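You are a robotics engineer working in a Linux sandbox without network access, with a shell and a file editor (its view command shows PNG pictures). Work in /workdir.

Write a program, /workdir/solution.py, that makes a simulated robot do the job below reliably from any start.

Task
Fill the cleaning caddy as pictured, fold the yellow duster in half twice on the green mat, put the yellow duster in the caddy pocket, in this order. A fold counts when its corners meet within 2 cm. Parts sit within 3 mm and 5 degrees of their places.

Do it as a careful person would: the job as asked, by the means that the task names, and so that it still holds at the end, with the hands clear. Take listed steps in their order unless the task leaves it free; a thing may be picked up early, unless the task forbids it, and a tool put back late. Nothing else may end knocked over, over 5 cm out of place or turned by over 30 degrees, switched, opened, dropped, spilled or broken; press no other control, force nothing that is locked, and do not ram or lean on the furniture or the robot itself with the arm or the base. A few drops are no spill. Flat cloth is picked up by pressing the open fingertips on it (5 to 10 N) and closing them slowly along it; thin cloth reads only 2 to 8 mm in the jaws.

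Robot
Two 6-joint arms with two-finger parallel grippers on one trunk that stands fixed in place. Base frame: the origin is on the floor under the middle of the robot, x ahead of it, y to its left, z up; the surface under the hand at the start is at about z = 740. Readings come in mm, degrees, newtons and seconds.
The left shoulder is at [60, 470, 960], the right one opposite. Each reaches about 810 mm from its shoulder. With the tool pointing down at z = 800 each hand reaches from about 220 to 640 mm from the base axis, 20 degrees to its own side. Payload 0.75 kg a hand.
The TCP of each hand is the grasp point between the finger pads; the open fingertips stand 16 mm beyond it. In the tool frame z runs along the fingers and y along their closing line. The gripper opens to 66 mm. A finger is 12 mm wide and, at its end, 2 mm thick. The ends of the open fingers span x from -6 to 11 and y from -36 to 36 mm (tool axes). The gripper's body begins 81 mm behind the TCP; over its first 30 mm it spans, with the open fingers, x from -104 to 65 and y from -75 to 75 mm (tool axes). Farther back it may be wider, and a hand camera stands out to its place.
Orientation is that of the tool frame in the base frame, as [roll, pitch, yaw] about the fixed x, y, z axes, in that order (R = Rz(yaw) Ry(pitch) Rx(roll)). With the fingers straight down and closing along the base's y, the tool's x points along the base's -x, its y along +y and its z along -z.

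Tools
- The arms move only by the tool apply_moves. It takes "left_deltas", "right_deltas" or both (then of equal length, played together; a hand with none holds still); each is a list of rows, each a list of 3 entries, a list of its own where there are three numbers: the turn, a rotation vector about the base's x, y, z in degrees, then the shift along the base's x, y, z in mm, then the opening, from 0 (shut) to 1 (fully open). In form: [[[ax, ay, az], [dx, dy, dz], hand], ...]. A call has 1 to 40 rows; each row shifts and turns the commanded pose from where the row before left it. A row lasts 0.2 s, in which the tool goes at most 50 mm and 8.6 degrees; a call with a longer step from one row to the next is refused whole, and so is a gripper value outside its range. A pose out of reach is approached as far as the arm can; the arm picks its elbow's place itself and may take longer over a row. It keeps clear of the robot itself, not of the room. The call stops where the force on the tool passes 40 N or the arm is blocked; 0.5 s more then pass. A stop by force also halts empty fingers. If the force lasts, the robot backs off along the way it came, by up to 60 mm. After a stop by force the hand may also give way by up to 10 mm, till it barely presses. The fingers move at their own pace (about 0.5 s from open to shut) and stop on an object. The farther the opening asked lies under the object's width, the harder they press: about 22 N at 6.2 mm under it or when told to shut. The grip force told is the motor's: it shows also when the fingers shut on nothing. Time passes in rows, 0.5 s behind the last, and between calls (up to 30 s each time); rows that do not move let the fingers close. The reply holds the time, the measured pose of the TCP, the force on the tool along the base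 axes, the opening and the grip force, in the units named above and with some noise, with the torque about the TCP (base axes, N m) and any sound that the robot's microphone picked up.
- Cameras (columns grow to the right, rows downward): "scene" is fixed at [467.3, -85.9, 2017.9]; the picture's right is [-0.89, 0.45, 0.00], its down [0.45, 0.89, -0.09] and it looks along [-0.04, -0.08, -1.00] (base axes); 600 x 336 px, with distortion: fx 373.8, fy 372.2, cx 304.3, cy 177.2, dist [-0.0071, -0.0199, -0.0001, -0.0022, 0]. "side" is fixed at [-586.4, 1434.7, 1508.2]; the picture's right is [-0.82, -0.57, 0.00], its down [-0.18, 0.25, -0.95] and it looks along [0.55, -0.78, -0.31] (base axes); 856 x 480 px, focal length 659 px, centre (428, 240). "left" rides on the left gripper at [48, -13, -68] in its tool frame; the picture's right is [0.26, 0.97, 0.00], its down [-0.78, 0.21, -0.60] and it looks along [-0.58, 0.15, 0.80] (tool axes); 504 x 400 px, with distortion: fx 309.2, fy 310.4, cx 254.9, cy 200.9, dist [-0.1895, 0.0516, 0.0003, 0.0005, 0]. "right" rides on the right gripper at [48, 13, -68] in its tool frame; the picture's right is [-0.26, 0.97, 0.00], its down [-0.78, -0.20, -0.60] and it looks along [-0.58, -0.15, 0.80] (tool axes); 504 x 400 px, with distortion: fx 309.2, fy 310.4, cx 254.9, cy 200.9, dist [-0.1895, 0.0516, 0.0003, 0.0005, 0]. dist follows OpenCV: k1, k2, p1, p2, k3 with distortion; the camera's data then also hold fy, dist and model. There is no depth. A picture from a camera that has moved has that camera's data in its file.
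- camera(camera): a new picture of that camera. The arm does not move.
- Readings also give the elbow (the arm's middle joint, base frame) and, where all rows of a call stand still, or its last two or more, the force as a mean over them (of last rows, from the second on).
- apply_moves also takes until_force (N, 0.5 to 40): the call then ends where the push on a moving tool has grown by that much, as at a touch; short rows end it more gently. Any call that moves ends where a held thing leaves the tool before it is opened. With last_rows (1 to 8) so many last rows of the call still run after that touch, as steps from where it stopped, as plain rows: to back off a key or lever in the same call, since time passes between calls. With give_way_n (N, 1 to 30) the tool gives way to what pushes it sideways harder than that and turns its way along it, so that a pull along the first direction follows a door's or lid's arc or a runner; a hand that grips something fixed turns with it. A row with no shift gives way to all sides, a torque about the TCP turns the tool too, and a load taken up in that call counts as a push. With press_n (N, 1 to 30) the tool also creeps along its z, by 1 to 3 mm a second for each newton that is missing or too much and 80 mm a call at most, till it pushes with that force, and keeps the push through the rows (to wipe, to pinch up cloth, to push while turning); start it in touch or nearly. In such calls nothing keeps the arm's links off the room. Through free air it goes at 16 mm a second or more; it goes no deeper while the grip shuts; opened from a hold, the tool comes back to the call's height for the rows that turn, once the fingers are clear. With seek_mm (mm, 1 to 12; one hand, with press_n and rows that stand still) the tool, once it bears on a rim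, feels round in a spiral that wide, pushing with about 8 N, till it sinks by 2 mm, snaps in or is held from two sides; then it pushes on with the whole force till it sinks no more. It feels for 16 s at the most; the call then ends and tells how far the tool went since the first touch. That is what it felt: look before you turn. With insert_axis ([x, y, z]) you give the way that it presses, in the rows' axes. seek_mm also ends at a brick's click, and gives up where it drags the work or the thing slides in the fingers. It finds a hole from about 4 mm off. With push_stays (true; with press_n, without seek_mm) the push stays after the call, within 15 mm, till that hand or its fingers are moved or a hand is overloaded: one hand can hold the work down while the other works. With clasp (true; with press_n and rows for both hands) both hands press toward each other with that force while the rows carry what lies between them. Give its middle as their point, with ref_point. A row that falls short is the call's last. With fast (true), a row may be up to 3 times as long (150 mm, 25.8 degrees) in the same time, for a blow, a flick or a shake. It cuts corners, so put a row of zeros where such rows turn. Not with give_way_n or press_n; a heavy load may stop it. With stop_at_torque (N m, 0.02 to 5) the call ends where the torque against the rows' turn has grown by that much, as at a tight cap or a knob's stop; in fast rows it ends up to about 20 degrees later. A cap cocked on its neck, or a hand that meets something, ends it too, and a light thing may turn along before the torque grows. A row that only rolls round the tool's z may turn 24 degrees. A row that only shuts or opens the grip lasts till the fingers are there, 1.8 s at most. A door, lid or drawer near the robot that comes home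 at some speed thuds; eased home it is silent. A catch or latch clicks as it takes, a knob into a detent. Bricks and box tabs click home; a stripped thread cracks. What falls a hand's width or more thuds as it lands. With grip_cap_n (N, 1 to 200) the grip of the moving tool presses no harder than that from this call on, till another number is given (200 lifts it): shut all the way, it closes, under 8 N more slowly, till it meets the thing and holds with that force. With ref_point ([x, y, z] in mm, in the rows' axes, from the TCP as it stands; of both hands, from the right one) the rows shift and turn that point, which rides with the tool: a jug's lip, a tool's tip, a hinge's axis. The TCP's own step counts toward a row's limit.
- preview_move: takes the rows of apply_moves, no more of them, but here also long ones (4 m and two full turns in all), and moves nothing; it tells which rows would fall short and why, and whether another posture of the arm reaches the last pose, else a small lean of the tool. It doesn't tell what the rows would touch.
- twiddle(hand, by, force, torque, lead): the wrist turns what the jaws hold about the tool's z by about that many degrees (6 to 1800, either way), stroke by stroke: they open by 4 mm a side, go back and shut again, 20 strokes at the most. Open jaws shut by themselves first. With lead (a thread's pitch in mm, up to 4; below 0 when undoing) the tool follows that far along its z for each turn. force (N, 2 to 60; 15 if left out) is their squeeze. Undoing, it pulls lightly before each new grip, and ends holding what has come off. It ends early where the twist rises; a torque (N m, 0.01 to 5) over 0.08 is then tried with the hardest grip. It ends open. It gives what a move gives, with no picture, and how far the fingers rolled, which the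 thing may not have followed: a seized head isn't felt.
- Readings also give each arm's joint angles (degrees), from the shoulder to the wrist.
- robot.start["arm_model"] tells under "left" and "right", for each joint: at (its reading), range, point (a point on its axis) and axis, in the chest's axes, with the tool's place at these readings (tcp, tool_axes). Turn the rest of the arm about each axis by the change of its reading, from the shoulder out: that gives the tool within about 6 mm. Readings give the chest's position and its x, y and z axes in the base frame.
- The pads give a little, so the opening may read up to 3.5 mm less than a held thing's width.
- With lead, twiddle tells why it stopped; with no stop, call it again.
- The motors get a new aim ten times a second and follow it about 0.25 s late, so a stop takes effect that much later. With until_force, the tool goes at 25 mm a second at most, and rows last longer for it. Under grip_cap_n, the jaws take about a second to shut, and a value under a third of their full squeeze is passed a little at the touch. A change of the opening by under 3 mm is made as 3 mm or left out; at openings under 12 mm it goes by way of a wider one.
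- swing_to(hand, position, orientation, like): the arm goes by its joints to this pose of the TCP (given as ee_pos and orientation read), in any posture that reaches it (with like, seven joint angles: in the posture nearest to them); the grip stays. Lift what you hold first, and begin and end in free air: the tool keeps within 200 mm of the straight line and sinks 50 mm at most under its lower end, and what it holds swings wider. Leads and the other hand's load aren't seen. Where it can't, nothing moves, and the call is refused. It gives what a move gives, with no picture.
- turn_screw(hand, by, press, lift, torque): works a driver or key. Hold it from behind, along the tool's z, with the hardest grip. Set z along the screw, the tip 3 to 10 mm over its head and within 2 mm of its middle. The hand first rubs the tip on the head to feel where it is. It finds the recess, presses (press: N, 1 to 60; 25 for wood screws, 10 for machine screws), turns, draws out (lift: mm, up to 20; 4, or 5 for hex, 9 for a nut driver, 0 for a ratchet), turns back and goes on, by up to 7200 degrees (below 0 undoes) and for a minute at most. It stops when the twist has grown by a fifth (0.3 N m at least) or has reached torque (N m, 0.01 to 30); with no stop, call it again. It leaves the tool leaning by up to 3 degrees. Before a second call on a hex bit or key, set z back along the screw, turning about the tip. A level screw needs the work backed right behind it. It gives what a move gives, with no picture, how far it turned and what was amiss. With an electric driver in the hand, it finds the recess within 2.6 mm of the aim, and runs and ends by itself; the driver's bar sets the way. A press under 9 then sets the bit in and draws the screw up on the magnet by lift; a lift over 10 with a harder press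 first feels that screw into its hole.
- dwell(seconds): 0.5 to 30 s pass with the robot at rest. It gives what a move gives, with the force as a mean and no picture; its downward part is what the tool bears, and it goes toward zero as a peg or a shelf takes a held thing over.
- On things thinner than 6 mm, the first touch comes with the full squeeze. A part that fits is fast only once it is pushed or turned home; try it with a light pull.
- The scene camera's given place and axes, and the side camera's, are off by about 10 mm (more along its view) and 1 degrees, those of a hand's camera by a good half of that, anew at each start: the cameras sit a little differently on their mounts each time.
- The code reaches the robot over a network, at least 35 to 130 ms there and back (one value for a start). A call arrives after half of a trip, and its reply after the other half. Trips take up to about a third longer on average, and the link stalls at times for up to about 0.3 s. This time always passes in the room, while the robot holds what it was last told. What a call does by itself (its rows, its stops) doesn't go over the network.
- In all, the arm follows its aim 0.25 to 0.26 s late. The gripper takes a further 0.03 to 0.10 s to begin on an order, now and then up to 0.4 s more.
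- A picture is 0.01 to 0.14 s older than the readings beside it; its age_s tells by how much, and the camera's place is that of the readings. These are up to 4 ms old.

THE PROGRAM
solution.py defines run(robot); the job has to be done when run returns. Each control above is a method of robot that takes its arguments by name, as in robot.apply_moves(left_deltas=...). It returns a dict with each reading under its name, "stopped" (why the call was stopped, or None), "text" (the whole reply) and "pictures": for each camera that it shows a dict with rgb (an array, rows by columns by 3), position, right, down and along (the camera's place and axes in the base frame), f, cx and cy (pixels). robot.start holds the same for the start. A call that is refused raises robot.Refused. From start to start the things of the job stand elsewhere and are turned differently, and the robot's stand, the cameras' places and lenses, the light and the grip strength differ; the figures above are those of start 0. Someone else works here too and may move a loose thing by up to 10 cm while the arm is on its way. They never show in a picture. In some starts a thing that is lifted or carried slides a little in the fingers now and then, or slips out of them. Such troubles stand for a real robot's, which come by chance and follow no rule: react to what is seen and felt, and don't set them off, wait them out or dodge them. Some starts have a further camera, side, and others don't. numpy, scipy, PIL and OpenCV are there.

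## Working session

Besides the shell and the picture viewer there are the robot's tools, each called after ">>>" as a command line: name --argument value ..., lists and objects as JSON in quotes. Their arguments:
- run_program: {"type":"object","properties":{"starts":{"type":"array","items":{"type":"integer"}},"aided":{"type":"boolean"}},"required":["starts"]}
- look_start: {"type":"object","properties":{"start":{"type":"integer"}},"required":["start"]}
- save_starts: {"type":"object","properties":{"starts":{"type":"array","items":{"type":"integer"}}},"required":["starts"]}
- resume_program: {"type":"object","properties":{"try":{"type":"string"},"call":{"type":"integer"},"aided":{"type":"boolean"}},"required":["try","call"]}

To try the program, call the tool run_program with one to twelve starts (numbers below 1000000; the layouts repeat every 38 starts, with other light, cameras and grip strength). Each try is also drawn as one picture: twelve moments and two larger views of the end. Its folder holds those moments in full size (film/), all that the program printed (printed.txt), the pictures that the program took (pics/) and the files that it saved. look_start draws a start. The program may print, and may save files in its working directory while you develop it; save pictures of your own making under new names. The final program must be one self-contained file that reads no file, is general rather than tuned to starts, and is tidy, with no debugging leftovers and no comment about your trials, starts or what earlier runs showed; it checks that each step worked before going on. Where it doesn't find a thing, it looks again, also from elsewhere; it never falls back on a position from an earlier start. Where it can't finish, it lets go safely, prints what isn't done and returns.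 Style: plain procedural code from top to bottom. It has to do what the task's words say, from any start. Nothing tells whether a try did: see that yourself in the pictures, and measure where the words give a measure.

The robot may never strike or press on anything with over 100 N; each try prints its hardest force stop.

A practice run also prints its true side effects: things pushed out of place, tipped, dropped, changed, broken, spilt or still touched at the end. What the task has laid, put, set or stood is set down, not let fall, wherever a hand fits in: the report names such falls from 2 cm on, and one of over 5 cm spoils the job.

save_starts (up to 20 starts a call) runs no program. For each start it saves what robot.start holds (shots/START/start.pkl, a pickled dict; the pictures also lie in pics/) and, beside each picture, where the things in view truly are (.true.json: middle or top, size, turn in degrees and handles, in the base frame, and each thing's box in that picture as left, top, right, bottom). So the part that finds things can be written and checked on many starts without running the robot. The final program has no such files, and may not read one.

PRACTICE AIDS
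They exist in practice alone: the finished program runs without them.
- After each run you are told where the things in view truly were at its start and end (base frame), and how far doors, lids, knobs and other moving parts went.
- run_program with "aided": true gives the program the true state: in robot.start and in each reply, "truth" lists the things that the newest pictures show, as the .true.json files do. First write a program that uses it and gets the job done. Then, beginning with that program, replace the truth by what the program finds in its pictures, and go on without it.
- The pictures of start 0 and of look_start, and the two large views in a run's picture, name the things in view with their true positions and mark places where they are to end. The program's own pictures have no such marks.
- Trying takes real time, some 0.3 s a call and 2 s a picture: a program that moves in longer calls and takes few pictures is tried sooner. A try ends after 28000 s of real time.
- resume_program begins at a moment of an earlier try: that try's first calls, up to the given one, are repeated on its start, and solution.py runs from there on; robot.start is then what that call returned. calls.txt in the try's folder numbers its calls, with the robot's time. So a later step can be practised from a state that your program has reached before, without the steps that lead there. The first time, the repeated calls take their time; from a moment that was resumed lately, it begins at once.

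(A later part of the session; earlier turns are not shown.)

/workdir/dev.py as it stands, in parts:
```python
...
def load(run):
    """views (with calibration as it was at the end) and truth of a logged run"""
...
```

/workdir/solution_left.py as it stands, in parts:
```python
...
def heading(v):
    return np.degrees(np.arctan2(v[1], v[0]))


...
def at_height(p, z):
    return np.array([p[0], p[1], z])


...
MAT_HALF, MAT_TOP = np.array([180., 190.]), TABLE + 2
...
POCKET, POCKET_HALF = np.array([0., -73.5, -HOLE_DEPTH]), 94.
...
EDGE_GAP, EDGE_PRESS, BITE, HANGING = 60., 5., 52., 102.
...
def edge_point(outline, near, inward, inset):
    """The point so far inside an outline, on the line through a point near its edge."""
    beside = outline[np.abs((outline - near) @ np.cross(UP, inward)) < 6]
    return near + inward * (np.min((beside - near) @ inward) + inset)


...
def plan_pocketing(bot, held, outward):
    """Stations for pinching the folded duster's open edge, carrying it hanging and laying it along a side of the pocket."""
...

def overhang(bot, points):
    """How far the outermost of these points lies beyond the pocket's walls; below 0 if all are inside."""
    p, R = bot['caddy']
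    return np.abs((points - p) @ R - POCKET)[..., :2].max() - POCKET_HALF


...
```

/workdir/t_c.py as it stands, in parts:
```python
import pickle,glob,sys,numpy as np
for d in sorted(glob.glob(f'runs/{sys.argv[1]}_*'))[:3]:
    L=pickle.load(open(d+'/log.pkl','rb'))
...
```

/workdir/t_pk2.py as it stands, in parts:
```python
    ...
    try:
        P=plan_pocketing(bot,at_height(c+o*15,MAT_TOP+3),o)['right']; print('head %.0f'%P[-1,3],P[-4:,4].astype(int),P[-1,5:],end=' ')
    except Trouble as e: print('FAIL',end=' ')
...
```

>>> run_program --starts '[154,168,170,9,1028,1032,1057,1013,1020,1030]' --aided true

```text
start 154: the program ran to its end; ended at 162 s after 49 calls; force stops 0; side effects: none; picture: runs/074_start154/film.png
truly, at the start (base frame, mm): cleaning caddy middle [475.0, -413.0, 753.0], turned 97.0 degrees; contact spray can middle [777.0, 230.0, 792.0], turned 134.0 degrees; key polish bottle middle [531.0, 404.0, 788.0], turned -45.0 degrees; swab tube middle [747.0, 389.0, 782.0], turned 0.0 degrees; key brush middle [536.0, 268.0, 786.0], turned 174.0 degrees; head cleaner bottle middle [594.0, 229.0, 775.0], turned -6.0 degrees; fader grease pot middle [611.0, 324.0, 763.0], turned 71.0 degrees; dust blower middle [357.0, 399.0, 794.0], turned 70.0 degrees; cleaning cassette box middle [460.0, 236.0, 773.0], turned -110.0 degrees; screen wipes pack middle [439.0, 324.0, 770.0], turned 158.0 degrees; yellow duster middle [511.0, -36.0, 743.0], its own corners [[354.0, 98.0, 743.0], [376.0, -182.0, 744.0], [659.0, -165.0, 743.0], [637.0, 115.0, 743.0]], 100% lying open; green mat top [510.0, -35.0, 742.0], turned -90.0 degrees; caddy pocket top [548.0, -404.0, 746.0], turned 97.0 degrees; yellow patch plug middle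 [393.0, 684.0, 745.0], turned -177.0 degrees; yellow patch plug middle [437.0, 684.0, 745.0], turned -176.0 degrees; yellow patch lead middle [415.0, 587.0, 742.0]
truly, at the end (base frame, mm): cleaning caddy middle [475.0, -413.0, 753.0], turned 97.0 degrees; contact spray can middle [777.0, 230.0, 792.0], turned 134.0 degrees; key polish bottle middle [531.0, 404.0, 788.0], turned -45.0 degrees; swab tube middle [747.0, 389.0, 782.0], turned 0.0 degrees; key brush middle [536.0, 268.0, 786.0], turned 174.0 degrees; head cleaner bottle middle [594.0, 229.0, 775.0], turned -6.0 degrees; fader grease pot middle [611.0, 324.0, 763.0], turned 71.0 degrees; dust blower middle [357.0, 399.0, 794.0], turned 70.0 degrees; cleaning cassette box middle [460.0, 236.0, 773.0], turned -110.0 degrees; screen wipes pack middle [439.0, 324.0, 770.0], turned 158.0 degrees; yellow duster middle [546.0, -412.0, 755.0], its own corners [[483.0, -366.0, 747.0], [479.0, -347.0, 750.0], [477.0, -347.0, 748.0], [481.0, -354.0, 747.0]], 27% lying open; green mat top [510.0, -35.0, 742.0], turned -90.0 degrees; caddy pocket top [548.0, -404.0, 746.0], turned 97.0 degrees; yellow patch plug middle [393.0, 684.0, 745.0], turned -177.0 degrees; yellow patch lead middle [415.0, 587.0, 742.0]; yellow patch plug middle [437.0, 684.0, 745.0], turned -176.0 degrees

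start 168: the program ran to its end; ended at 171 s after 53 calls; force stops 0; side effects: none; picture: runs/074_start168/film.png
truly, at the start (base frame, mm): cleaning caddy middle [643.0, -500.0, 753.0], turned 93.0 degrees; contact spray can middle [596.0, 102.0, 792.0], turned -62.0 degrees; key polish bottle middle [652.0, 298.0, 788.0], turned 128.0 degrees; swab tube middle [688.0, 204.0, 782.0], turned -22.0 degrees; key brush middle [485.0, 140.0, 786.0], turned -177.0 degrees; head cleaner bottle middle [680.0, 138.0, 775.0], turned 133.0 degrees; fader grease pot middle [395.0, 326.0, 763.0], turned 31.0 degrees; dust blower middle [574.0, 210.0, 794.0], turned -172.0 degrees; cleaning cassette box middle [422.0, 219.0, 773.0], turned -88.0 degrees; screen wipes pack middle [417.0, 117.0, 770.0], turned 65.0 degrees; yellow duster middle [511.0, -136.0, 743.0], its own corners [[354.0, -2.0, 743.0], [376.0, -282.0, 744.0], [659.0, -265.0, 743.0], [637.0, 15.0, 743.0]], 100% lying open; green mat top [510.0, -135.0, 742.0], turned -90.0 degrees; caddy pocket top [716.0, -496.0, 746.0], turned 93.0 degrees; yellow patch plug middle [393.0, 584.0, 745.0], turned -177.0 degrees; yellow patch plug middle [437.0, 584.0, 745.0], turned -176.0 degrees; modular synth middle [540.0, 755.0, 772.0], turned -90.0 degrees
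truly, at the end (base frame, mm): cleaning caddy middle [643.0, -500.0, 753.0], turned 93.0 degrees; contact spray can middle [596.0, 102.0, 792.0], turned -62.0 degrees; key polish bottle middle [652.0, 298.0, 788.0], turned 128.0 degrees; swab tube middle [688.0, 204.0, 782.0], turned -22.0 degrees; key brush middle [485.0, 140.0, 786.0], turned -177.0 degrees; head cleaner bottle middle [680.0, 138.0, 775.0], turned 133.0 degrees; fader grease pot middle [395.0, 326.0, 763.0], turned 31.0 degrees; dust blower middle [574.0, 210.0, 794.0], turned -172.0 degrees; cleaning cassette box middle [422.0, 219.0, 773.0], turned -88.0 degrees; screen wipes pack middle [417.0, 117.0, 770.0], turned 65.0 degrees; yellow duster middle [734.0, -493.0, 755.0], its own corners [[662.0, -455.0, 747.0], [648.0, -453.0, 761.0], [647.0, -457.0, 752.0], [653.0, -460.0, 753.0]], 26% lying open; green mat top [510.0, -135.0, 742.0], turned -90.0 degrees; caddy pocket top [716.0, -496.0, 746.0], turned 93.0 degrees; yellow patch plug middle [393.0, 584.0, 745.0], turned -177.0 degrees; yellow patch plug middle [437.0, 584.0, 745.0], turned -176.0 degrees; yellow patch lead middle [415.0, 487.0, 742.0]
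Mishap: the duster does not lie neatly in the pocket

start 170: the program ran to its end; ended at 159 s after 48 calls; force stops 0; side effects: none; picture: runs/074_start170/film.png
truly, at the start (base frame, mm): cleaning caddy middle [494.0, -403.0, 754.0], turned -173.0 degrees; contact spray can middle [699.0, 207.0, 792.0], turned -84.0 degrees; key polish bottle middle [694.0, 271.0, 788.0], turned -34.0 degrees; swab tube middle [631.0, 362.0, 782.0], turned -159.0 degrees; key brush middle [514.0, 349.0, 786.0], turned -107.0 degrees; head cleaner bottle middle [459.0, 350.0, 775.0], turned -42.0 degrees; fader grease pot middle [371.0, 222.0, 763.0], turned 136.0 degrees; dust blower middle [486.0, 217.0, 794.0], turned -28.0 degrees; cleaning cassette box middle [312.0, 327.0, 773.0], turned -48.0 degrees; screen wipes pack middle [600.0, 292.0, 770.0], turned 99.0 degrees; yellow duster middle [461.0, -36.0, 743.0], its own corners [[304.0, 98.0, 743.0], [326.0, -182.0, 744.0], [609.0, -165.0, 743.0], [587.0, 115.0, 743.0]], 100% lying open; green mat top [460.0, -35.0, 742.0], turned -90.0 degrees; caddy pocket top [485.0, -330.0, 747.0], turned -173.0 degrees; caddy leaflet middle [745.0, -44.0, 873.0], turned -91.0 degrees; orange patch lead middle [455.0, 512.0, 742.0]; purple patch lead middle [545.0, 512.0, 742.0]
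truly, at the end (base frame, mm): cleaning caddy middle [494.0, -403.0, 754.0], turned -173.0 degrees; contact spray can middle [699.0, 207.0, 792.0], turned -84.0 degrees; key polish bottle middle [694.0, 271.0, 788.0], turned -34.0 degrees; swab tube middle [631.0, 362.0, 782.0], turned -159.0 degrees; key brush middle [514.0, 349.0, 786.0], turned -107.0 degrees; head cleaner bottle middle [459.0, 350.0, 775.0], turned -42.0 degrees; fader grease pot middle [371.0, 222.0, 763.0], turned 136.0 degrees; dust blower middle [486.0, 217.0, 794.0], turned -28.0 degrees; cleaning cassette box middle [312.0, 327.0, 773.0], turned -48.0 degrees; screen wipes pack middle [600.0, 292.0, 770.0], turned 99.0 degrees; yellow duster middle [492.0, -336.0, 755.0], its own corners [[430.0, -281.0, 749.0], [422.0, -274.0, 755.0], [420.0, -275.0, 750.0], [425.0, -278.0, 749.0]], 26% lying open; green mat top [460.0, -35.0, 742.0], turned -90.0 degrees; caddy pocket top [485.0, -330.0, 747.0], turned -173.0 degrees; yellow patch plug middle [343.0, 684.0, 745.0], turned -177.0 degrees; yellow patch lead middle [365.0, 587.0, 742.0]; yellow patch plug middle [387.0, 684.0, 745.0], turned -176.0 degrees

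start 9: the program ran to its end; ended at 164 s after 51 calls; force stops 0; side effects: none; picture: runs/074_start9/film.png
truly, at the start (base frame, mm): cleaning caddy middle [548.0, -442.0, 753.0], turned 100.0 degrees; contact spray can middle [321.0, 179.0, 792.0], turned 97.0 degrees; key polish bottle middle [556.0, 334.0, 788.0], turned 69.0 degrees; swab tube middle [721.0, 346.0, 782.0], turned -73.0 degrees; key brush middle [720.0, 283.0, 786.0], turned -155.0 degrees; head cleaner bottle middle [601.0, 258.0, 775.0], turned 149.0 degrees; fader grease pot middle [306.0, 303.0, 763.0], turned 7.0 degrees; dust blower middle [519.0, 171.0, 794.0], turned -111.0 degrees; cleaning cassette box middle [453.0, 266.0, 773.0], turned -44.0 degrees; screen wipes pack middle [298.0, 122.0, 771.0], turned -138.0 degrees; yellow duster middle [438.0, -76.0, 743.0], its own corners [[281.0, 58.0, 743.0], [303.0, -223.0, 744.0], [587.0, -204.0, 743.0], [564.0, 76.0, 743.0]], 100% lying open; green mat top [460.0, -85.0, 742.0], turned -90.0 degrees; caddy pocket top [621.0, -429.0, 746.0], turned 100.0 degrees; yellow patch plug middle [343.0, 634.0, 745.0], turned -177.0 degrees; yellow patch plug middle [387.0, 634.0, 745.0], turned -176.0 degrees; modular synth middle [490.0, 805.0, 772.0], turned -90.0 degrees
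truly, at the end (base frame, mm): cleaning caddy middle [548.0, -442.0, 753.0], turned 100.0 degrees; contact spray can middle [321.0, 179.0, 792.0], turned 97.0 degrees; key polish bottle middle [556.0, 334.0, 788.0], turned 69.0 degrees; swab tube middle [721.0, 346.0, 782.0], turned -73.0 degrees; key brush middle [720.0, 283.0, 786.0], turned -155.0 degrees; head cleaner bottle middle [601.0, 258.0, 775.0], turned 149.0 degrees; fader grease pot middle [306.0, 303.0, 763.0], turned 7.0 degrees; dust blower middle [519.0, 171.0, 794.0], turned -111.0 degrees; cleaning cassette box middle [453.0, 266.0, 773.0], turned -44.0 degrees; screen wipes pack middle [298.0, 122.0, 771.0], turned -138.0 degrees; yellow duster middle [623.0, -432.0, 753.0], its own corners [[569.0, -368.0, 747.0], [558.0, -375.0, 751.0], [557.0, -363.0, 747.0], [561.0, -366.0, 747.0]], 27% lying open; green mat top [460.0, -85.0, 742.0], turned -90.0 degrees; caddy pocket top [621.0, -429.0, 746.0], turned 100.0 degrees; yellow patch plug middle [343.0, 634.0, 745.0], turned -177.0 degrees; yellow patch plug middle [387.0, 634.0, 745.0], turned -176.0 degrees; yellow patch lead middle [365.0, 537.0, 742.0]

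start 1028: the program ran to its end; ended at 166 s after 53 calls; force stops 0; side effects: none; picture: runs/074_start1028/film.png
truly, at the start (base frame, mm): cleaning caddy middle [475.0, -413.0, 753.0], turned 97.0 degrees; contact spray can middle [777.0, 230.0, 792.0], turned 134.0 degrees; key polish bottle middle [531.0, 404.0, 788.0], turned -45.0 degrees; swab tube middle [747.0, 389.0, 782.0], turned 0.0 degrees; key brush middle [536.0, 268.0, 786.0], turned 174.0 degrees; head cleaner bottle middle [594.0, 229.0, 775.0], turned -6.0 degrees; fader grease pot middle [611.0, 324.0, 763.0], turned 71.0 degrees; dust blower middle [357.0, 399.0, 794.0], turned 70.0 degrees; cleaning cassette box middle [460.0, 236.0, 773.0], turned -110.0 degrees; screen wipes pack middle [439.0, 324.0, 770.0], turned 158.0 degrees; yellow duster middle [511.0, -36.0, 743.0], its own corners [[354.0, 98.0, 743.0], [376.0, -182.0, 744.0], [659.0, -165.0, 743.0], [637.0, 115.0, 743.0]], 100% lying open; green mat top [510.0, -35.0, 742.0], turned -90.0 degrees; caddy pocket top [548.0, -404.0, 746.0], turned 97.0 degrees; orange patch lead middle [505.0, 512.0, 742.0]
truly, at the end (base frame, mm): cleaning caddy middle [475.0, -413.0, 753.0], turned 97.0 degrees; contact spray can middle [777.0, 230.0, 792.0], turned 134.0 degrees; key polish bottle middle [531.0, 404.0, 788.0], turned -45.0 degrees; swab tube middle [747.0, 389.0, 782.0], turned 0.0 degrees; key brush middle [536.0, 268.0, 786.0], turned 174.0 degrees; head cleaner bottle middle [594.0, 229.0, 775.0], turned -6.0 degrees; fader grease pot middle [611.0, 324.0, 763.0], turned 71.0 degrees; dust blower middle [357.0, 399.0, 794.0], turned 70.0 degrees; cleaning cassette box middle [460.0,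 236.0, 773.0], turned -110.0 degrees; screen wipes pack middle [439.0, 324.0, 770.0], turned 158.0 degrees; yellow duster middle [551.0, -404.0, 752.0], its own corners [[502.0, -329.0, 747.0], [490.0, -339.0, 753.0], [487.0, -334.0, 750.0], [493.0, -336.0, 749.0]], 27% lying open; green mat top [510.0, -35.0, 742.0], turned -90.0 degrees; caddy pocket top [548.0, -404.0, 746.0], turned 97.0 degrees; yellow patch plug middle [393.0, 684.0, 745.0], turned -177.0 degrees; yellow patch lead middle [415.0, 587.0, 742.0]; yellow patch plug middle [437.0, 684.0, 745.0], turned -176.0 degrees

start 1032: the program ran to its end; ended at 158 s after 50 calls; force stops 0; side effects: none; picture: runs/074_start1032/film.png
truly, at the start (base frame, mm): cleaning caddy middle [464.0, -347.0, 753.0], turned -80.0 degrees; contact spray can middle [631.0, 370.0, 792.0], turned 12.0 degrees; key polish bottle middle [752.0, 305.0, 788.0], turned -61.0 degrees; swab tube middle [378.0, 331.0, 782.0], turned -53.0 degrees; key brush middle [497.0, 314.0, 786.0], turned -1.0 degrees; head cleaner bottle middle [391.0, 260.0, 775.0], turned -114.0 degrees; fader grease pot middle [303.0, 299.0, 763.0], turned 80.0 degrees; dust blower middle [585.0, 443.0, 794.0], turned -179.0 degrees; cleaning cassette box middle [438.0, 412.0, 773.0], turned -73.0 degrees; screen wipes pack middle [563.0, 325.0, 770.0], turned 84.0 degrees; yellow duster middle [449.0, 23.0, 743.0], its own corners [[302.0, 168.0, 743.0], [304.0, -113.0, 744.0], [587.0, -116.0, 743.0], [586.0, 164.0, 743.0]], 100% lying open; green mat top [460.0, 15.0, 742.0], turned -90.0 degrees; caddy pocket top [392.0, -360.0, 746.0], turned -80.0 degrees; orange patch lead middle [455.0, 562.0, 742.0]
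truly, at the end (base frame, mm): cleaning caddy middle [464.0, -347.0, 753.0], turned -80.0 degrees; contact spray can middle [631.0, 370.0, 792.0], turned 12.0 degrees; key polish bottle middle [752.0, 305.0, 788.0], turned -61.0 degrees; swab tube middle [378.0, 331.0, 782.0], turned -53.0 degrees; key brush middle [497.0, 314.0, 786.0], turned -1.0 degrees; head cleaner bottle middle [391.0, 260.0, 775.0], turned -114.0 degrees; fader grease pot middle [303.0, 299.0, 763.0], turned 80.0 degrees; dust blower middle [585.0, 443.0, 794.0], turned -179.0 degrees; cleaning cassette box middle [438.0, 412.0, 773.0], turned -73.0 degrees; screen wipes pack middle [563.0, 325.0, 770.0], turned 84.0 degrees; yellow duster middle [399.0, -365.0, 755.0], its own corners [[334.0, -312.0, 747.0], [329.0, -303.0, 755.0], [330.0, -303.0, 748.0], [335.0, -306.0, 749.0]], 26% lying open; green mat top [460.0, 15.0, 742.0], turned -90.0 degrees; caddy pocket top [392.0, -360.0, 746.0], turned -80.0 degrees; yellow patch lead middle [365.0, 637.0, 742.0]; orange patch lead middle [455.0, 562.0, 742.0]; purple patch lead middle [545.0, 562.0, 742.0]

start 1057: the program ran to its end; ended at 160 s after 46 calls; force stops 0; side effects: none; picture: runs/074_start1057/film.png
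truly, at the start (base frame, mm): cleaning caddy middle [511.0, -458.0, 753.0], turned 96.0 degrees; contact spray can middle [779.0, 224.0, 792.0], turned 89.0 degrees; key polish bottle middle [489.0, 215.0, 788.0], turned 144.0 degrees; swab tube middle [568.0, 187.0, 782.0], turned -85.0 degrees; key brush middle [575.0, 259.0, 786.0], turned -2.0 degrees; head cleaner bottle middle [391.0, 282.0, 775.0], turned 164.0 degrees; fader grease pot middle [303.0, 208.0, 763.0], turned 132.0 degrees; dust blower middle [703.0, 348.0, 794.0], turned -127.0 degrees; cleaning cassette box middle [464.0, 359.0, 773.0], turned -106.0 degrees; screen wipes pack middle [409.0, 194.0, 770.0], turned -88.0 degrees; yellow duster middle [444.0, -20.0, 743.0], its own corners [[287.0, 114.0, 743.0], [309.0, -166.0, 744.0], [592.0, -149.0, 743.0], [570.0, 131.0, 743.0]], 100% lying open; green mat top [460.0, -35.0, 742.0], turned -90.0 degrees; caddy pocket top [584.0, -451.0, 746.0], turned 96.0 degrees; yellow patch plug middle [343.0, 684.0, 745.0], turned -177.0 degrees; yellow patch plug middle [387.0, 684.0, 745.0], turned -176.0 degrees; yellow patch lead middle [365.0, 587.0, 742.0]
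truly, at the end (base frame, mm): cleaning caddy middle [511.0, -458.0, 753.0], turned 96.0 degrees; contact spray can middle [779.0, 224.0, 792.0], turned 89.0 degrees; key polish bottle middle [489.0, 215.0, 788.0], turned 144.0 degrees; swab tube middle [568.0, 187.0, 782.0], turned -85.0 degrees; key brush middle [575.0, 259.0, 786.0], turned -2.0 degrees; head cleaner bottle middle [391.0, 282.0, 775.0], turned 164.0 degrees; fader grease pot middle [303.0, 208.0, 763.0], turned 132.0 degrees; dust blower middle [703.0, 348.0, 794.0], turned -127.0 degrees; cleaning cassette box middle [464.0, 359.0, 773.0], turned -106.0 degrees; screen wipes pack middle [409.0, 194.0, 770.0], turned -88.0 degrees; yellow duster middle [590.0, -449.0, 755.0], its own corners [[528.0, -399.0, 747.0], [524.0, -387.0, 753.0], [518.0, -389.0, 747.0], [524.0, -392.0, 747.0]], 25% lying open; green mat top [460.0, -35.0, 742.0], turned -90.0 degrees; caddy pocket top [584.0, -451.0, 746.0], turned 96.0 degrees; yellow patch plug middle [343.0, 684.0, 745.0], turned -177.0 degrees; yellow patch lead middle [365.0, 587.0, 742.0]; yellow patch plug middle [387.0, 684.0, 745.0], turned -176.0 degrees

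start 1013: the program ran to its end; ended at 155 s after 45 calls; force stops 0; side effects: none; picture: runs/074_start1013/film.png
truly, at the start (base frame, mm): cleaning caddy middle [457.0, -351.0, 753.0], turned -86.0 degrees; contact spray can middle [427.0, 279.0, 792.0], turned 131.0 degrees; key polish bottle middle [557.0, 435.0, 788.0], turned 116.0 degrees; swab tube middle [473.0, 352.0, 782.0], turned -149.0 degrees; key brush middle [659.0, 313.0, 786.0], turned -10.0 degrees; head cleaner bottle middle [732.0, 371.0, 775.0], turned -66.0 degrees; fader grease pot middle [599.0, 293.0, 763.0], turned -95.0 degrees; dust blower middle [498.0, 279.0, 794.0], turned -48.0 degrees; cleaning cassette box middle [350.0, 383.0, 773.0], turned -75.0 degrees; screen wipes pack middle [316.0, 279.0, 770.0], turned -15.0 degrees; yellow duster middle [448.0, -10.0, 743.0], its own corners [[298.0, 131.0, 743.0], [306.0, -150.0, 744.0], [590.0, -146.0, 743.0], [581.0, 135.0, 743.0]], 100% lying open; green mat top [460.0, 15.0, 742.0], turned -90.0 degrees; caddy pocket top [384.0, -356.0, 746.0], turned -86.0 degrees; orange patch lead middle [455.0, 562.0, 742.0]; purple patch lead middle [545.0, 562.0, 742.0]; caddy leaflet middle [744.0, 15.0, 873.0], turned -90.0 degrees
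truly, at the end (base frame, mm): cleaning caddy middle [457.0, -351.0, 753.0], turned -86.0 degrees; contact spray can middle [427.0, 279.0, 792.0], turned 131.0 degrees; key polish bottle middle [557.0, 435.0, 788.0], turned 116.0 degrees; swab tube middle [473.0, 352.0, 782.0], turned -149.0 degrees; key brush middle [659.0, 313.0, 786.0], turned -10.0 degrees; head cleaner bottle middle [732.0, 371.0, 775.0], turned -66.0 degrees; fader grease pot middle [599.0, 293.0, 763.0], turned -95.0 degrees; dust blower middle [498.0, 279.0, 794.0], turned -48.0 degrees; cleaning cassette box middle [350.0, 383.0, 773.0], turned -75.0 degrees; screen wipes pack middle [316.0, 279.0, 770.0], turned -15.0 degrees; yellow duster middle [382.0, -359.0, 753.0], its own corners [[353.0, -278.0, 747.0], [323.0, -289.0, 753.0], [323.0, -285.0, 748.0], [325.0, -288.0, 747.0]], 27% lying open; green mat top [460.0, 15.0, 742.0], turned -90.0 degrees; caddy pocket top [384.0, -356.0, 746.0], turned -86.0 degrees; yellow patch lead middle [365.0, 637.0, 742.0]; yellow patch plug middle [343.0, 734.0, 745.0], turned -177.0 degrees; yellow patch plug middle [387.0, 734.0, 745.0], turned -176.0 degrees

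start 1020: the program ran to its end; ended at 154 s after 46 calls; force stops 0; side effects: none; picture: runs/074_start1020/film.png
truly, at the start (base frame, mm): cleaning caddy middle [469.0, -414.0, 753.0], turned -69.0 degrees; contact spray can middle [512.0, 405.0, 792.0], turned 49.0 degrees; key polish bottle middle [549.0, 244.0, 788.0], turned -20.0 degrees; swab tube middle [291.0, 359.0, 782.0], turned -171.0 degrees; key brush middle [348.0, 298.0, 786.0], turned 113.0 degrees; head cleaner bottle middle [578.0, 183.0, 775.0], turned -117.0 degrees; fader grease pot middle [471.0, 219.0, 763.0], turned -130.0 degrees; dust blower middle [670.0, 279.0, 794.0], turned -149.0 degrees; cleaning cassette box middle [423.0, 338.0, 773.0], turned -114.0 degrees; screen wipes pack middle [601.0, 388.0, 770.0], turned 96.0 degrees; yellow duster middle [456.0, -16.0, 743.0], its own corners [[287.0, 103.0, 743.0], [336.0, -174.0, 744.0], [616.0, -130.0, 743.0], [567.0, 146.0, 743.0]], 100% lying open; green mat top [460.0, -35.0, 742.0], turned -90.0 degrees; caddy pocket top [401.0, -441.0, 746.0], turned -69.0 degrees; modular synth middle [490.0, 855.0, 772.0], turned -90.0 degrees; yellow patch plug middle [387.0, 684.0, 745.0], turned -176.0 degrees; yellow patch plug middle [343.0, 684.0, 745.0], turned -177.0 degrees
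truly, at the end (base frame, mm): cleaning caddy middle [469.0, -414.0, 753.0], turned -69.0 degrees; contact spray can middle [512.0, 405.0, 792.0], turned 49.0 degrees; key polish bottle middle [549.0, 244.0, 788.0], turned -20.0 degrees; swab tube middle [291.0, 359.0, 782.0], turned -171.0 degrees; key brush middle [348.0, 298.0, 786.0], turned 113.0 degrees; head cleaner bottle middle [578.0, 183.0, 775.0], turned -117.0 degrees; fader grease pot middle [471.0, 219.0, 763.0], turned -130.0 degrees; dust blower middle [670.0, 279.0, 794.0], turned -149.0 degrees; cleaning cassette box middle [423.0, 338.0, 773.0], turned -114.0 degrees; screen wipes pack middle [601.0, 388.0, 770.0], turned 96.0 degrees; yellow duster middle [402.0, -434.0, 754.0], its own corners [[323.0, -392.0, 747.0], [318.0, -392.0, 751.0], [314.0, -393.0, 748.0], [319.0, -400.0, 747.0]], 27% lying open; green mat top [460.0, -35.0, 742.0], turned -90.0 degrees; caddy pocket top [401.0, -441.0, 746.0], turned -69.0 degrees; yellow patch plug middle [343.0, 684.0, 745.0], turned -177.0 degrees; yellow patch lead middle [365.0, 587.0, 742.0]; yellow patch plug middle [387.0, 684.0, 745.0], turned -176.0 degrees

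start 1030: the program ran to its end; ended at 163 s after 53 calls; force stops 0; side effects: none; picture: runs/074_start1030/film.png
truly, at the start (base frame, mm): cleaning caddy middle [506.0, -346.0, 753.0], turned -80.0 degrees; contact spray can middle [547.0, 263.0, 792.0], turned 139.0 degrees; key polish bottle middle [698.0, 427.0, 788.0], turned -55.0 degrees; swab tube middle [631.0, 353.0, 782.0], turned -105.0 degrees; key brush middle [330.0, 244.0, 786.0], turned 56.0 degrees; head cleaner bottle middle [282.0, 333.0, 775.0], turned -39.0 degrees; fader grease pot middle [353.0, 305.0, 763.0], turned 107.0 degrees; dust blower middle [612.0, 463.0, 794.0], turned -40.0 degrees; cleaning cassette box middle [405.0, 398.0, 773.0], turned -111.0 degrees; screen wipes pack middle [467.0, 275.0, 770.0], turned 78.0 degrees; yellow duster middle [481.0, 18.0, 743.0], its own corners [[319.0, 145.0, 743.0], [352.0, -134.0, 744.0], [635.0, -105.0, 743.0], [601.0, 174.0, 743.0]], 100% lying open; green mat top [460.0, 15.0, 742.0], turned -90.0 degrees; caddy pocket top [434.0, -359.0, 746.0], turned -80.0 degrees; yellow patch plug middle [343.0, 734.0, 745.0], turned -177.0 degrees; yellow patch plug middle [387.0, 734.0, 745.0], turned -176.0 degrees; yellow patch lead middle [365.0, 637.0, 742.0]
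truly, at the end (base frame, mm): cleaning caddy middle [506.0, -346.0, 753.0], turned -80.0 degrees; contact spray can middle [547.0, 263.0, 792.0], turned 139.0 degrees; key polish bottle middle [698.0, 427.0, 788.0], turned -55.0 degrees; swab tube middle [631.0, 353.0, 782.0], turned -105.0 degrees; key brush middle [330.0, 244.0, 786.0], turned 56.0 degrees; head cleaner bottle middle [282.0, 333.0, 775.0], turned -39.0 degrees; fader grease pot middle [353.0, 305.0, 763.0], turned 107.0 degrees; dust blower middle [612.0, 463.0, 794.0], turned -40.0 degrees; cleaning cassette box middle [405.0, 398.0, 773.0], turned -111.0 degrees; screen wipes pack middle [467.0, 275.0, 770.0], turned 78.0 degrees; yellow duster middle [436.0, -371.0, 754.0], its own corners [[371.0, -360.0, 747.0], [360.0, -313.0, 750.0], [362.0, -312.0, 749.0], [366.0, -315.0, 747.0]], 26% lying open; green mat top [460.0, 15.0, 742.0], turned -90.0 degrees; caddy pocket top [434.0, -359.0, 746.0], turned -80.0 degrees; yellow patch lead middle [365.0, 637.0, 742.0]; yellow patch plug middle [387.0, 734.0, 745.0], turned -176.0 degrees; orange patch plug middle [433.0, 659.0, 745.0], turned -177.0 degrees
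```

```bash
cd /workdir && cp solution_left.py solution.py; for d in runs/074_*; do echo -n "${d##*start} "; grep -h 'max\|under\|TROUBLE\|plan3' $d/say.txt | sed 's/^\[[^]]*\] //;s/ overhang/ oh/' | grep -v '^R pairs\|^pre' | tr -s ' ' | tr '\n' ';' | cut -c1-420; echo; done | grep -v '^$'; cat pk2.txt
```

```text
1013 R [ 7 12 7] [-2 -2 -5] z749 max 13 oh 267;plan3 1.4 [94. 25. 0. 0.];under 1.00 [84. 97. 95. 87.] 4.2;R3 [26 28 28] [-15 -12 -16] z753 max 33;R [26 28 28] [-15 -12 -16] z753 max 33 oh -8;
1020 R [6 9 3] [-4 3 -1] z749 max 9 oh 273;plan3 1.3 [111. 25. 0. 0.];under 1.00 [71. 95. 86. 82.] 8.1;R3 [6 9 5] [-6 2 2] z751 max 9;R [6 9 5] [-6 2 2] z751 max 9 oh -16;
1028 R [ 6 12 6] [0 4 1] z749 max 13 oh 271;plan3 1.4 [97. 25. 0. 0.];under 1.00 [ 84. 110. 110. 89.] 4.3;R3 [ 8 14 11] [ -8 -6 -11] z753 max 17;R [ 8 14 11] [ -8 -6 -11] z753 max 17 oh -6;
1030 R [ 9 12 8] [ 0 2 -5] z749 max 13 oh 269;plan3 1.3 [100. 25. 0. 0.];under 0.67 [73. 85. 91. 85.] 4.4;R3 [-5 -1 1] [45 49 48] z750 max 49;R [-5 -1 1] [45 49 48] z750 max 49 oh 5;
1032 R [3 8 1] [4 9 3] z749 max 12 oh 265;plan3 1.3 [100. 25. 0. 0.];under 1.00 [ 84. 99. 100. 88.] 5.4;R3 [-1 3 4] [6 9 9] z755 max 13;R [-1 3 4] [6 9 9] z755 max 13 oh -12;
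1057 R [10 14 7] [-7 -2 -4] z749 max 14 oh 333;plan3 1.5 [96. 25. 0. 0.];under 1.00 [ 72. 105. 81. 81.] 5.3;R3 [3 9 3] [ 7 11 12] z753 max 14;R [3 9 3] [ 7 11 12] z753 max 14 oh -9;
154 R [ 7 11 6] [-4 2 -3] z749 max 11 oh 274;plan3 1.4 [97. 25. 0. 0.];under 1.00 [ 74. 92. 100. 91.] 4.4;R3 [1 5 3] [12 19 19] z750 max 20;R [1 5 3] [12 19 19] z750 max 20 oh -9;
168 R [ 8 12 7] [-5 -1 -5] z749 max 12 oh 368;plan3 4.7 [93. 25. 24. 0.];under 0.91 [ 72. 101. 84. 81.] 6.7;R3 [10 15 12] [-1 3 7] z761 max 20;R [10 15 12] [-1 3 7] z761 max 20 oh 19;TROUBLE the duster does not lie neatly in the pocket;
170 R [ 6 11 6] [ -8 -4 -10] z749 max 13 oh 202;plan3 1.4 [97. 25. 0. 0.];under 1.00 [80. 99. 99. 83.] 4.1;R3 [ 5 10 7] [3 7 8] z755 max 12;R [ 5 10 7] [3 7 8] z755 max 12 oh -7;
9 R [ 5 11 3] [ 0 3 -1] z749 max 11 oh 323;plan3 1.8 [100. 25. 0. 0.];under 1.00 [ 75. 100. 97. 79.] 4.5;R3 [ 8 12 11] [ 2 5 -7] z751 max 14;R [ 8 12 11] [ 2 5 -7] z751 max 14 oh -8;
Traceback (most recent call last):
  File "/workdir/t_pk2.py", line 1, in <module>
    from t_plan import world
ImportError: cannot import name 'world' from 't_plan' (/workdir/t_plan.py)
```

```bash
cd /workdir && cat t_dry2.py | head -45; grep -l "^def world" *.py; grep -n "^def obstacles" -A10 solution.py
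```

```text
from dev import *
import pickle
L=pickle.load(open('runs/066_start1030/log.pkl','rb'))
e=[e for e in L if e['tag']=='yellow duster 3' and e['call']=='apply_moves'][2]
bot=pickle.loads(e['state'])
class R:
    Refused=ValueError
    def apply_moves(s,**kw):
        rows=kw['right_deltas']; print(len(rows),[round(r[2]*66) for r in rows],type(rows[0][0]),type(rows[0][2]),max(norm(np.array(r[1])) for r in rows).round(1),max(norm(np.array(r[0])) for r in rows).round(1))
        r=dict(e['reply']); p,Rm=forward('right',bot['right']['aim']-friction_leads(bot['right']['aim']).mean(0))
        r['right_ee_pos']=p; r['right_orientation']=Rotation.from_matrix(Rm).as_euler('xyz',degrees=True); r['right_opening']=max(rows[-1][2]*66,4); r['stopped']=None
        return r
    def swing_to(s,**kw): raise ValueError
bot['robot']=R(); du=bot['duster']; out=-du['away']
held=at_height(edge_point(du['outline'],du['corners'][:2].mean(0),-out,BITE),MAT_TOP+3)
plan=plan_pocketing(bot,held,out); gather(bot,plan,held,out); print(plan['right'][:2])
1004:def obstacles(bot, but=None):
1005-    parts = [s for name, where in bot['parts'].items() if name != but for s in part_solids(name, *where)]
1006-    return furniture(bot) + caddy_solids(bot['caddy']) + parts
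1007-
1008-
1009-@cache
1010-def grips_on(name):
1011-    """Ways to hold a part: the tool's pose in the part's frame, the width between the pads, and a cost.
1012-
1013-    A box is best held near the end that faces the hand's camera. Taken askew, it turns as the pads close.
1014-    A part at the end of the arm's reach is taken with the very fingertips.
```

```bash
cd /workdir && cat > t_pk3.py <<'E'
import pickle,glob,sys,time
exec(open('solution.py').read())
for d in sorted(glob.glob(f'runs/{sys.argv[1]}_*')):
    try:
        L=pickle.load(open(d+'/log.pkl','rb'))
        e=[e for e in L if e['tag']=='yellow duster 3' and e['call']=='apply_moves'][2]
        bot=pickle.loads(e['state'])
    except Exception as x:
        print(d,'no state',repr(x)[:50],flush=True); continue
    du=bot['duster']; out=du['left']
    held=at_height(edge_point(du['outline'],du['corners'][[0,3]].mean(0),-out,BITE),MAT_TOP+3)
    print(d[5:],len(bot['filled']),(bot['caddy'][0]+bot['caddy'][1]@POCKET)[:2].round(),round(heading(bot['caddy'][1][:,0])),end=' ')
    try:
        P=plan_pocketing(bot,held,out)['right']; print('head %.0f'%P[-1,3],P[-4:,4].astype(int),P[-1,5:],flush=True)
    except Trouble as x: print('FAIL',flush=True)
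E
(timeout 100 python3 t_pk3.py 063 > a.txt 2>&1 &); timeout 100 python3 t_pk3.py 065; sleep 2; cat a.txt; cmp solution.py solution_left.py; python3 t_static.py; grep -c "DEV\|say(\|TRUTH" solution.py
```

```text
065_start1024 9 [ 556. -358.] 98 head 98 [15 20 25 25] [0. 0.]
065_start1025 9 [ 596. -520.] 78 head 78 [15 20 25 25] [0. 0.]
065_start1026 9 [ 424. -528.] -91 head 89 [15 20 25 25] [0. 0.]
065_start1027 9 [ 525. -434.] 91 head 91 [15 20 25 25] [0. 0.]
065_start1028 9 [ 541. -404.] 97 head 97 [15 20 25 25] [0. 0.]
065_start1029 9 [ 540. -441.] 103 head 103 [15 20 25 25] [0. 0.]
065_start1030 9 [ 437. -357.] -80 head 100 [15 20 25 25] [0. 0.]
065_start1031 9 [ 628. -415.] 106 head 106 [15 20 25 25] [0. 0.]
065_start1032 9 [ 390. -362.] -79 head 101 [15 20 25 25] [0. 0.]
065_start1033 9 [ 399. -368.] -84 head 96 [15 20 25 25] [0. 0.]
065_start1042 9 [ 721. -488.] 93 head 93 [15 20 25 20] [24.  0.]
065_start1057 9 [ 587. -456.] 95 head 95 [15 20 25 25] [0. 0.]
063_start1012 9 [ 467. -516.] -93 head 87 [15 20 25 25] [0. 0.]
063_start1013 9 [ 387. -354.] -86 head 94 [15 20 25 25] [0. 0.]
063_start1014 9 [ 438. -499.] -13 head 77 [15 20 25 25] [0. 0.]
063_start1015 9 [ 651. -475.] 83 head 83 [15 15 10 10] [6. 0.]
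063_start1016 9 [ 496. -433.] 3 head 93 [15 20 25 25] [0. 0.]
063_start1017 9 [ 455. -426.] -87 head 93 [15 20 25 25] [0. 0.]
063_start1018 9 [ 400. -446.] -88 head 92 [15 20 25 25] [0. 0.]
runs/063_start1019 no state IndexError('list index out of range')
063_start1020 9 [ 403. -439.] -68 head 112 [15 20 25 25] [0. 0.]
063_start1021 9 [ 579. -546.] 80 head 80 [15 20 25 25] [0. 0.]
063_start1022 9 [ 396. -533.] -76 head 104 [15 20 25 25] [0. 0.]
063_start1023 9 [ 418. -369.] -80 head 100 [15 20 25 25] [0. 0.]
dups []
unused top ['run']
undefined top hand
long []
debug []
0
```

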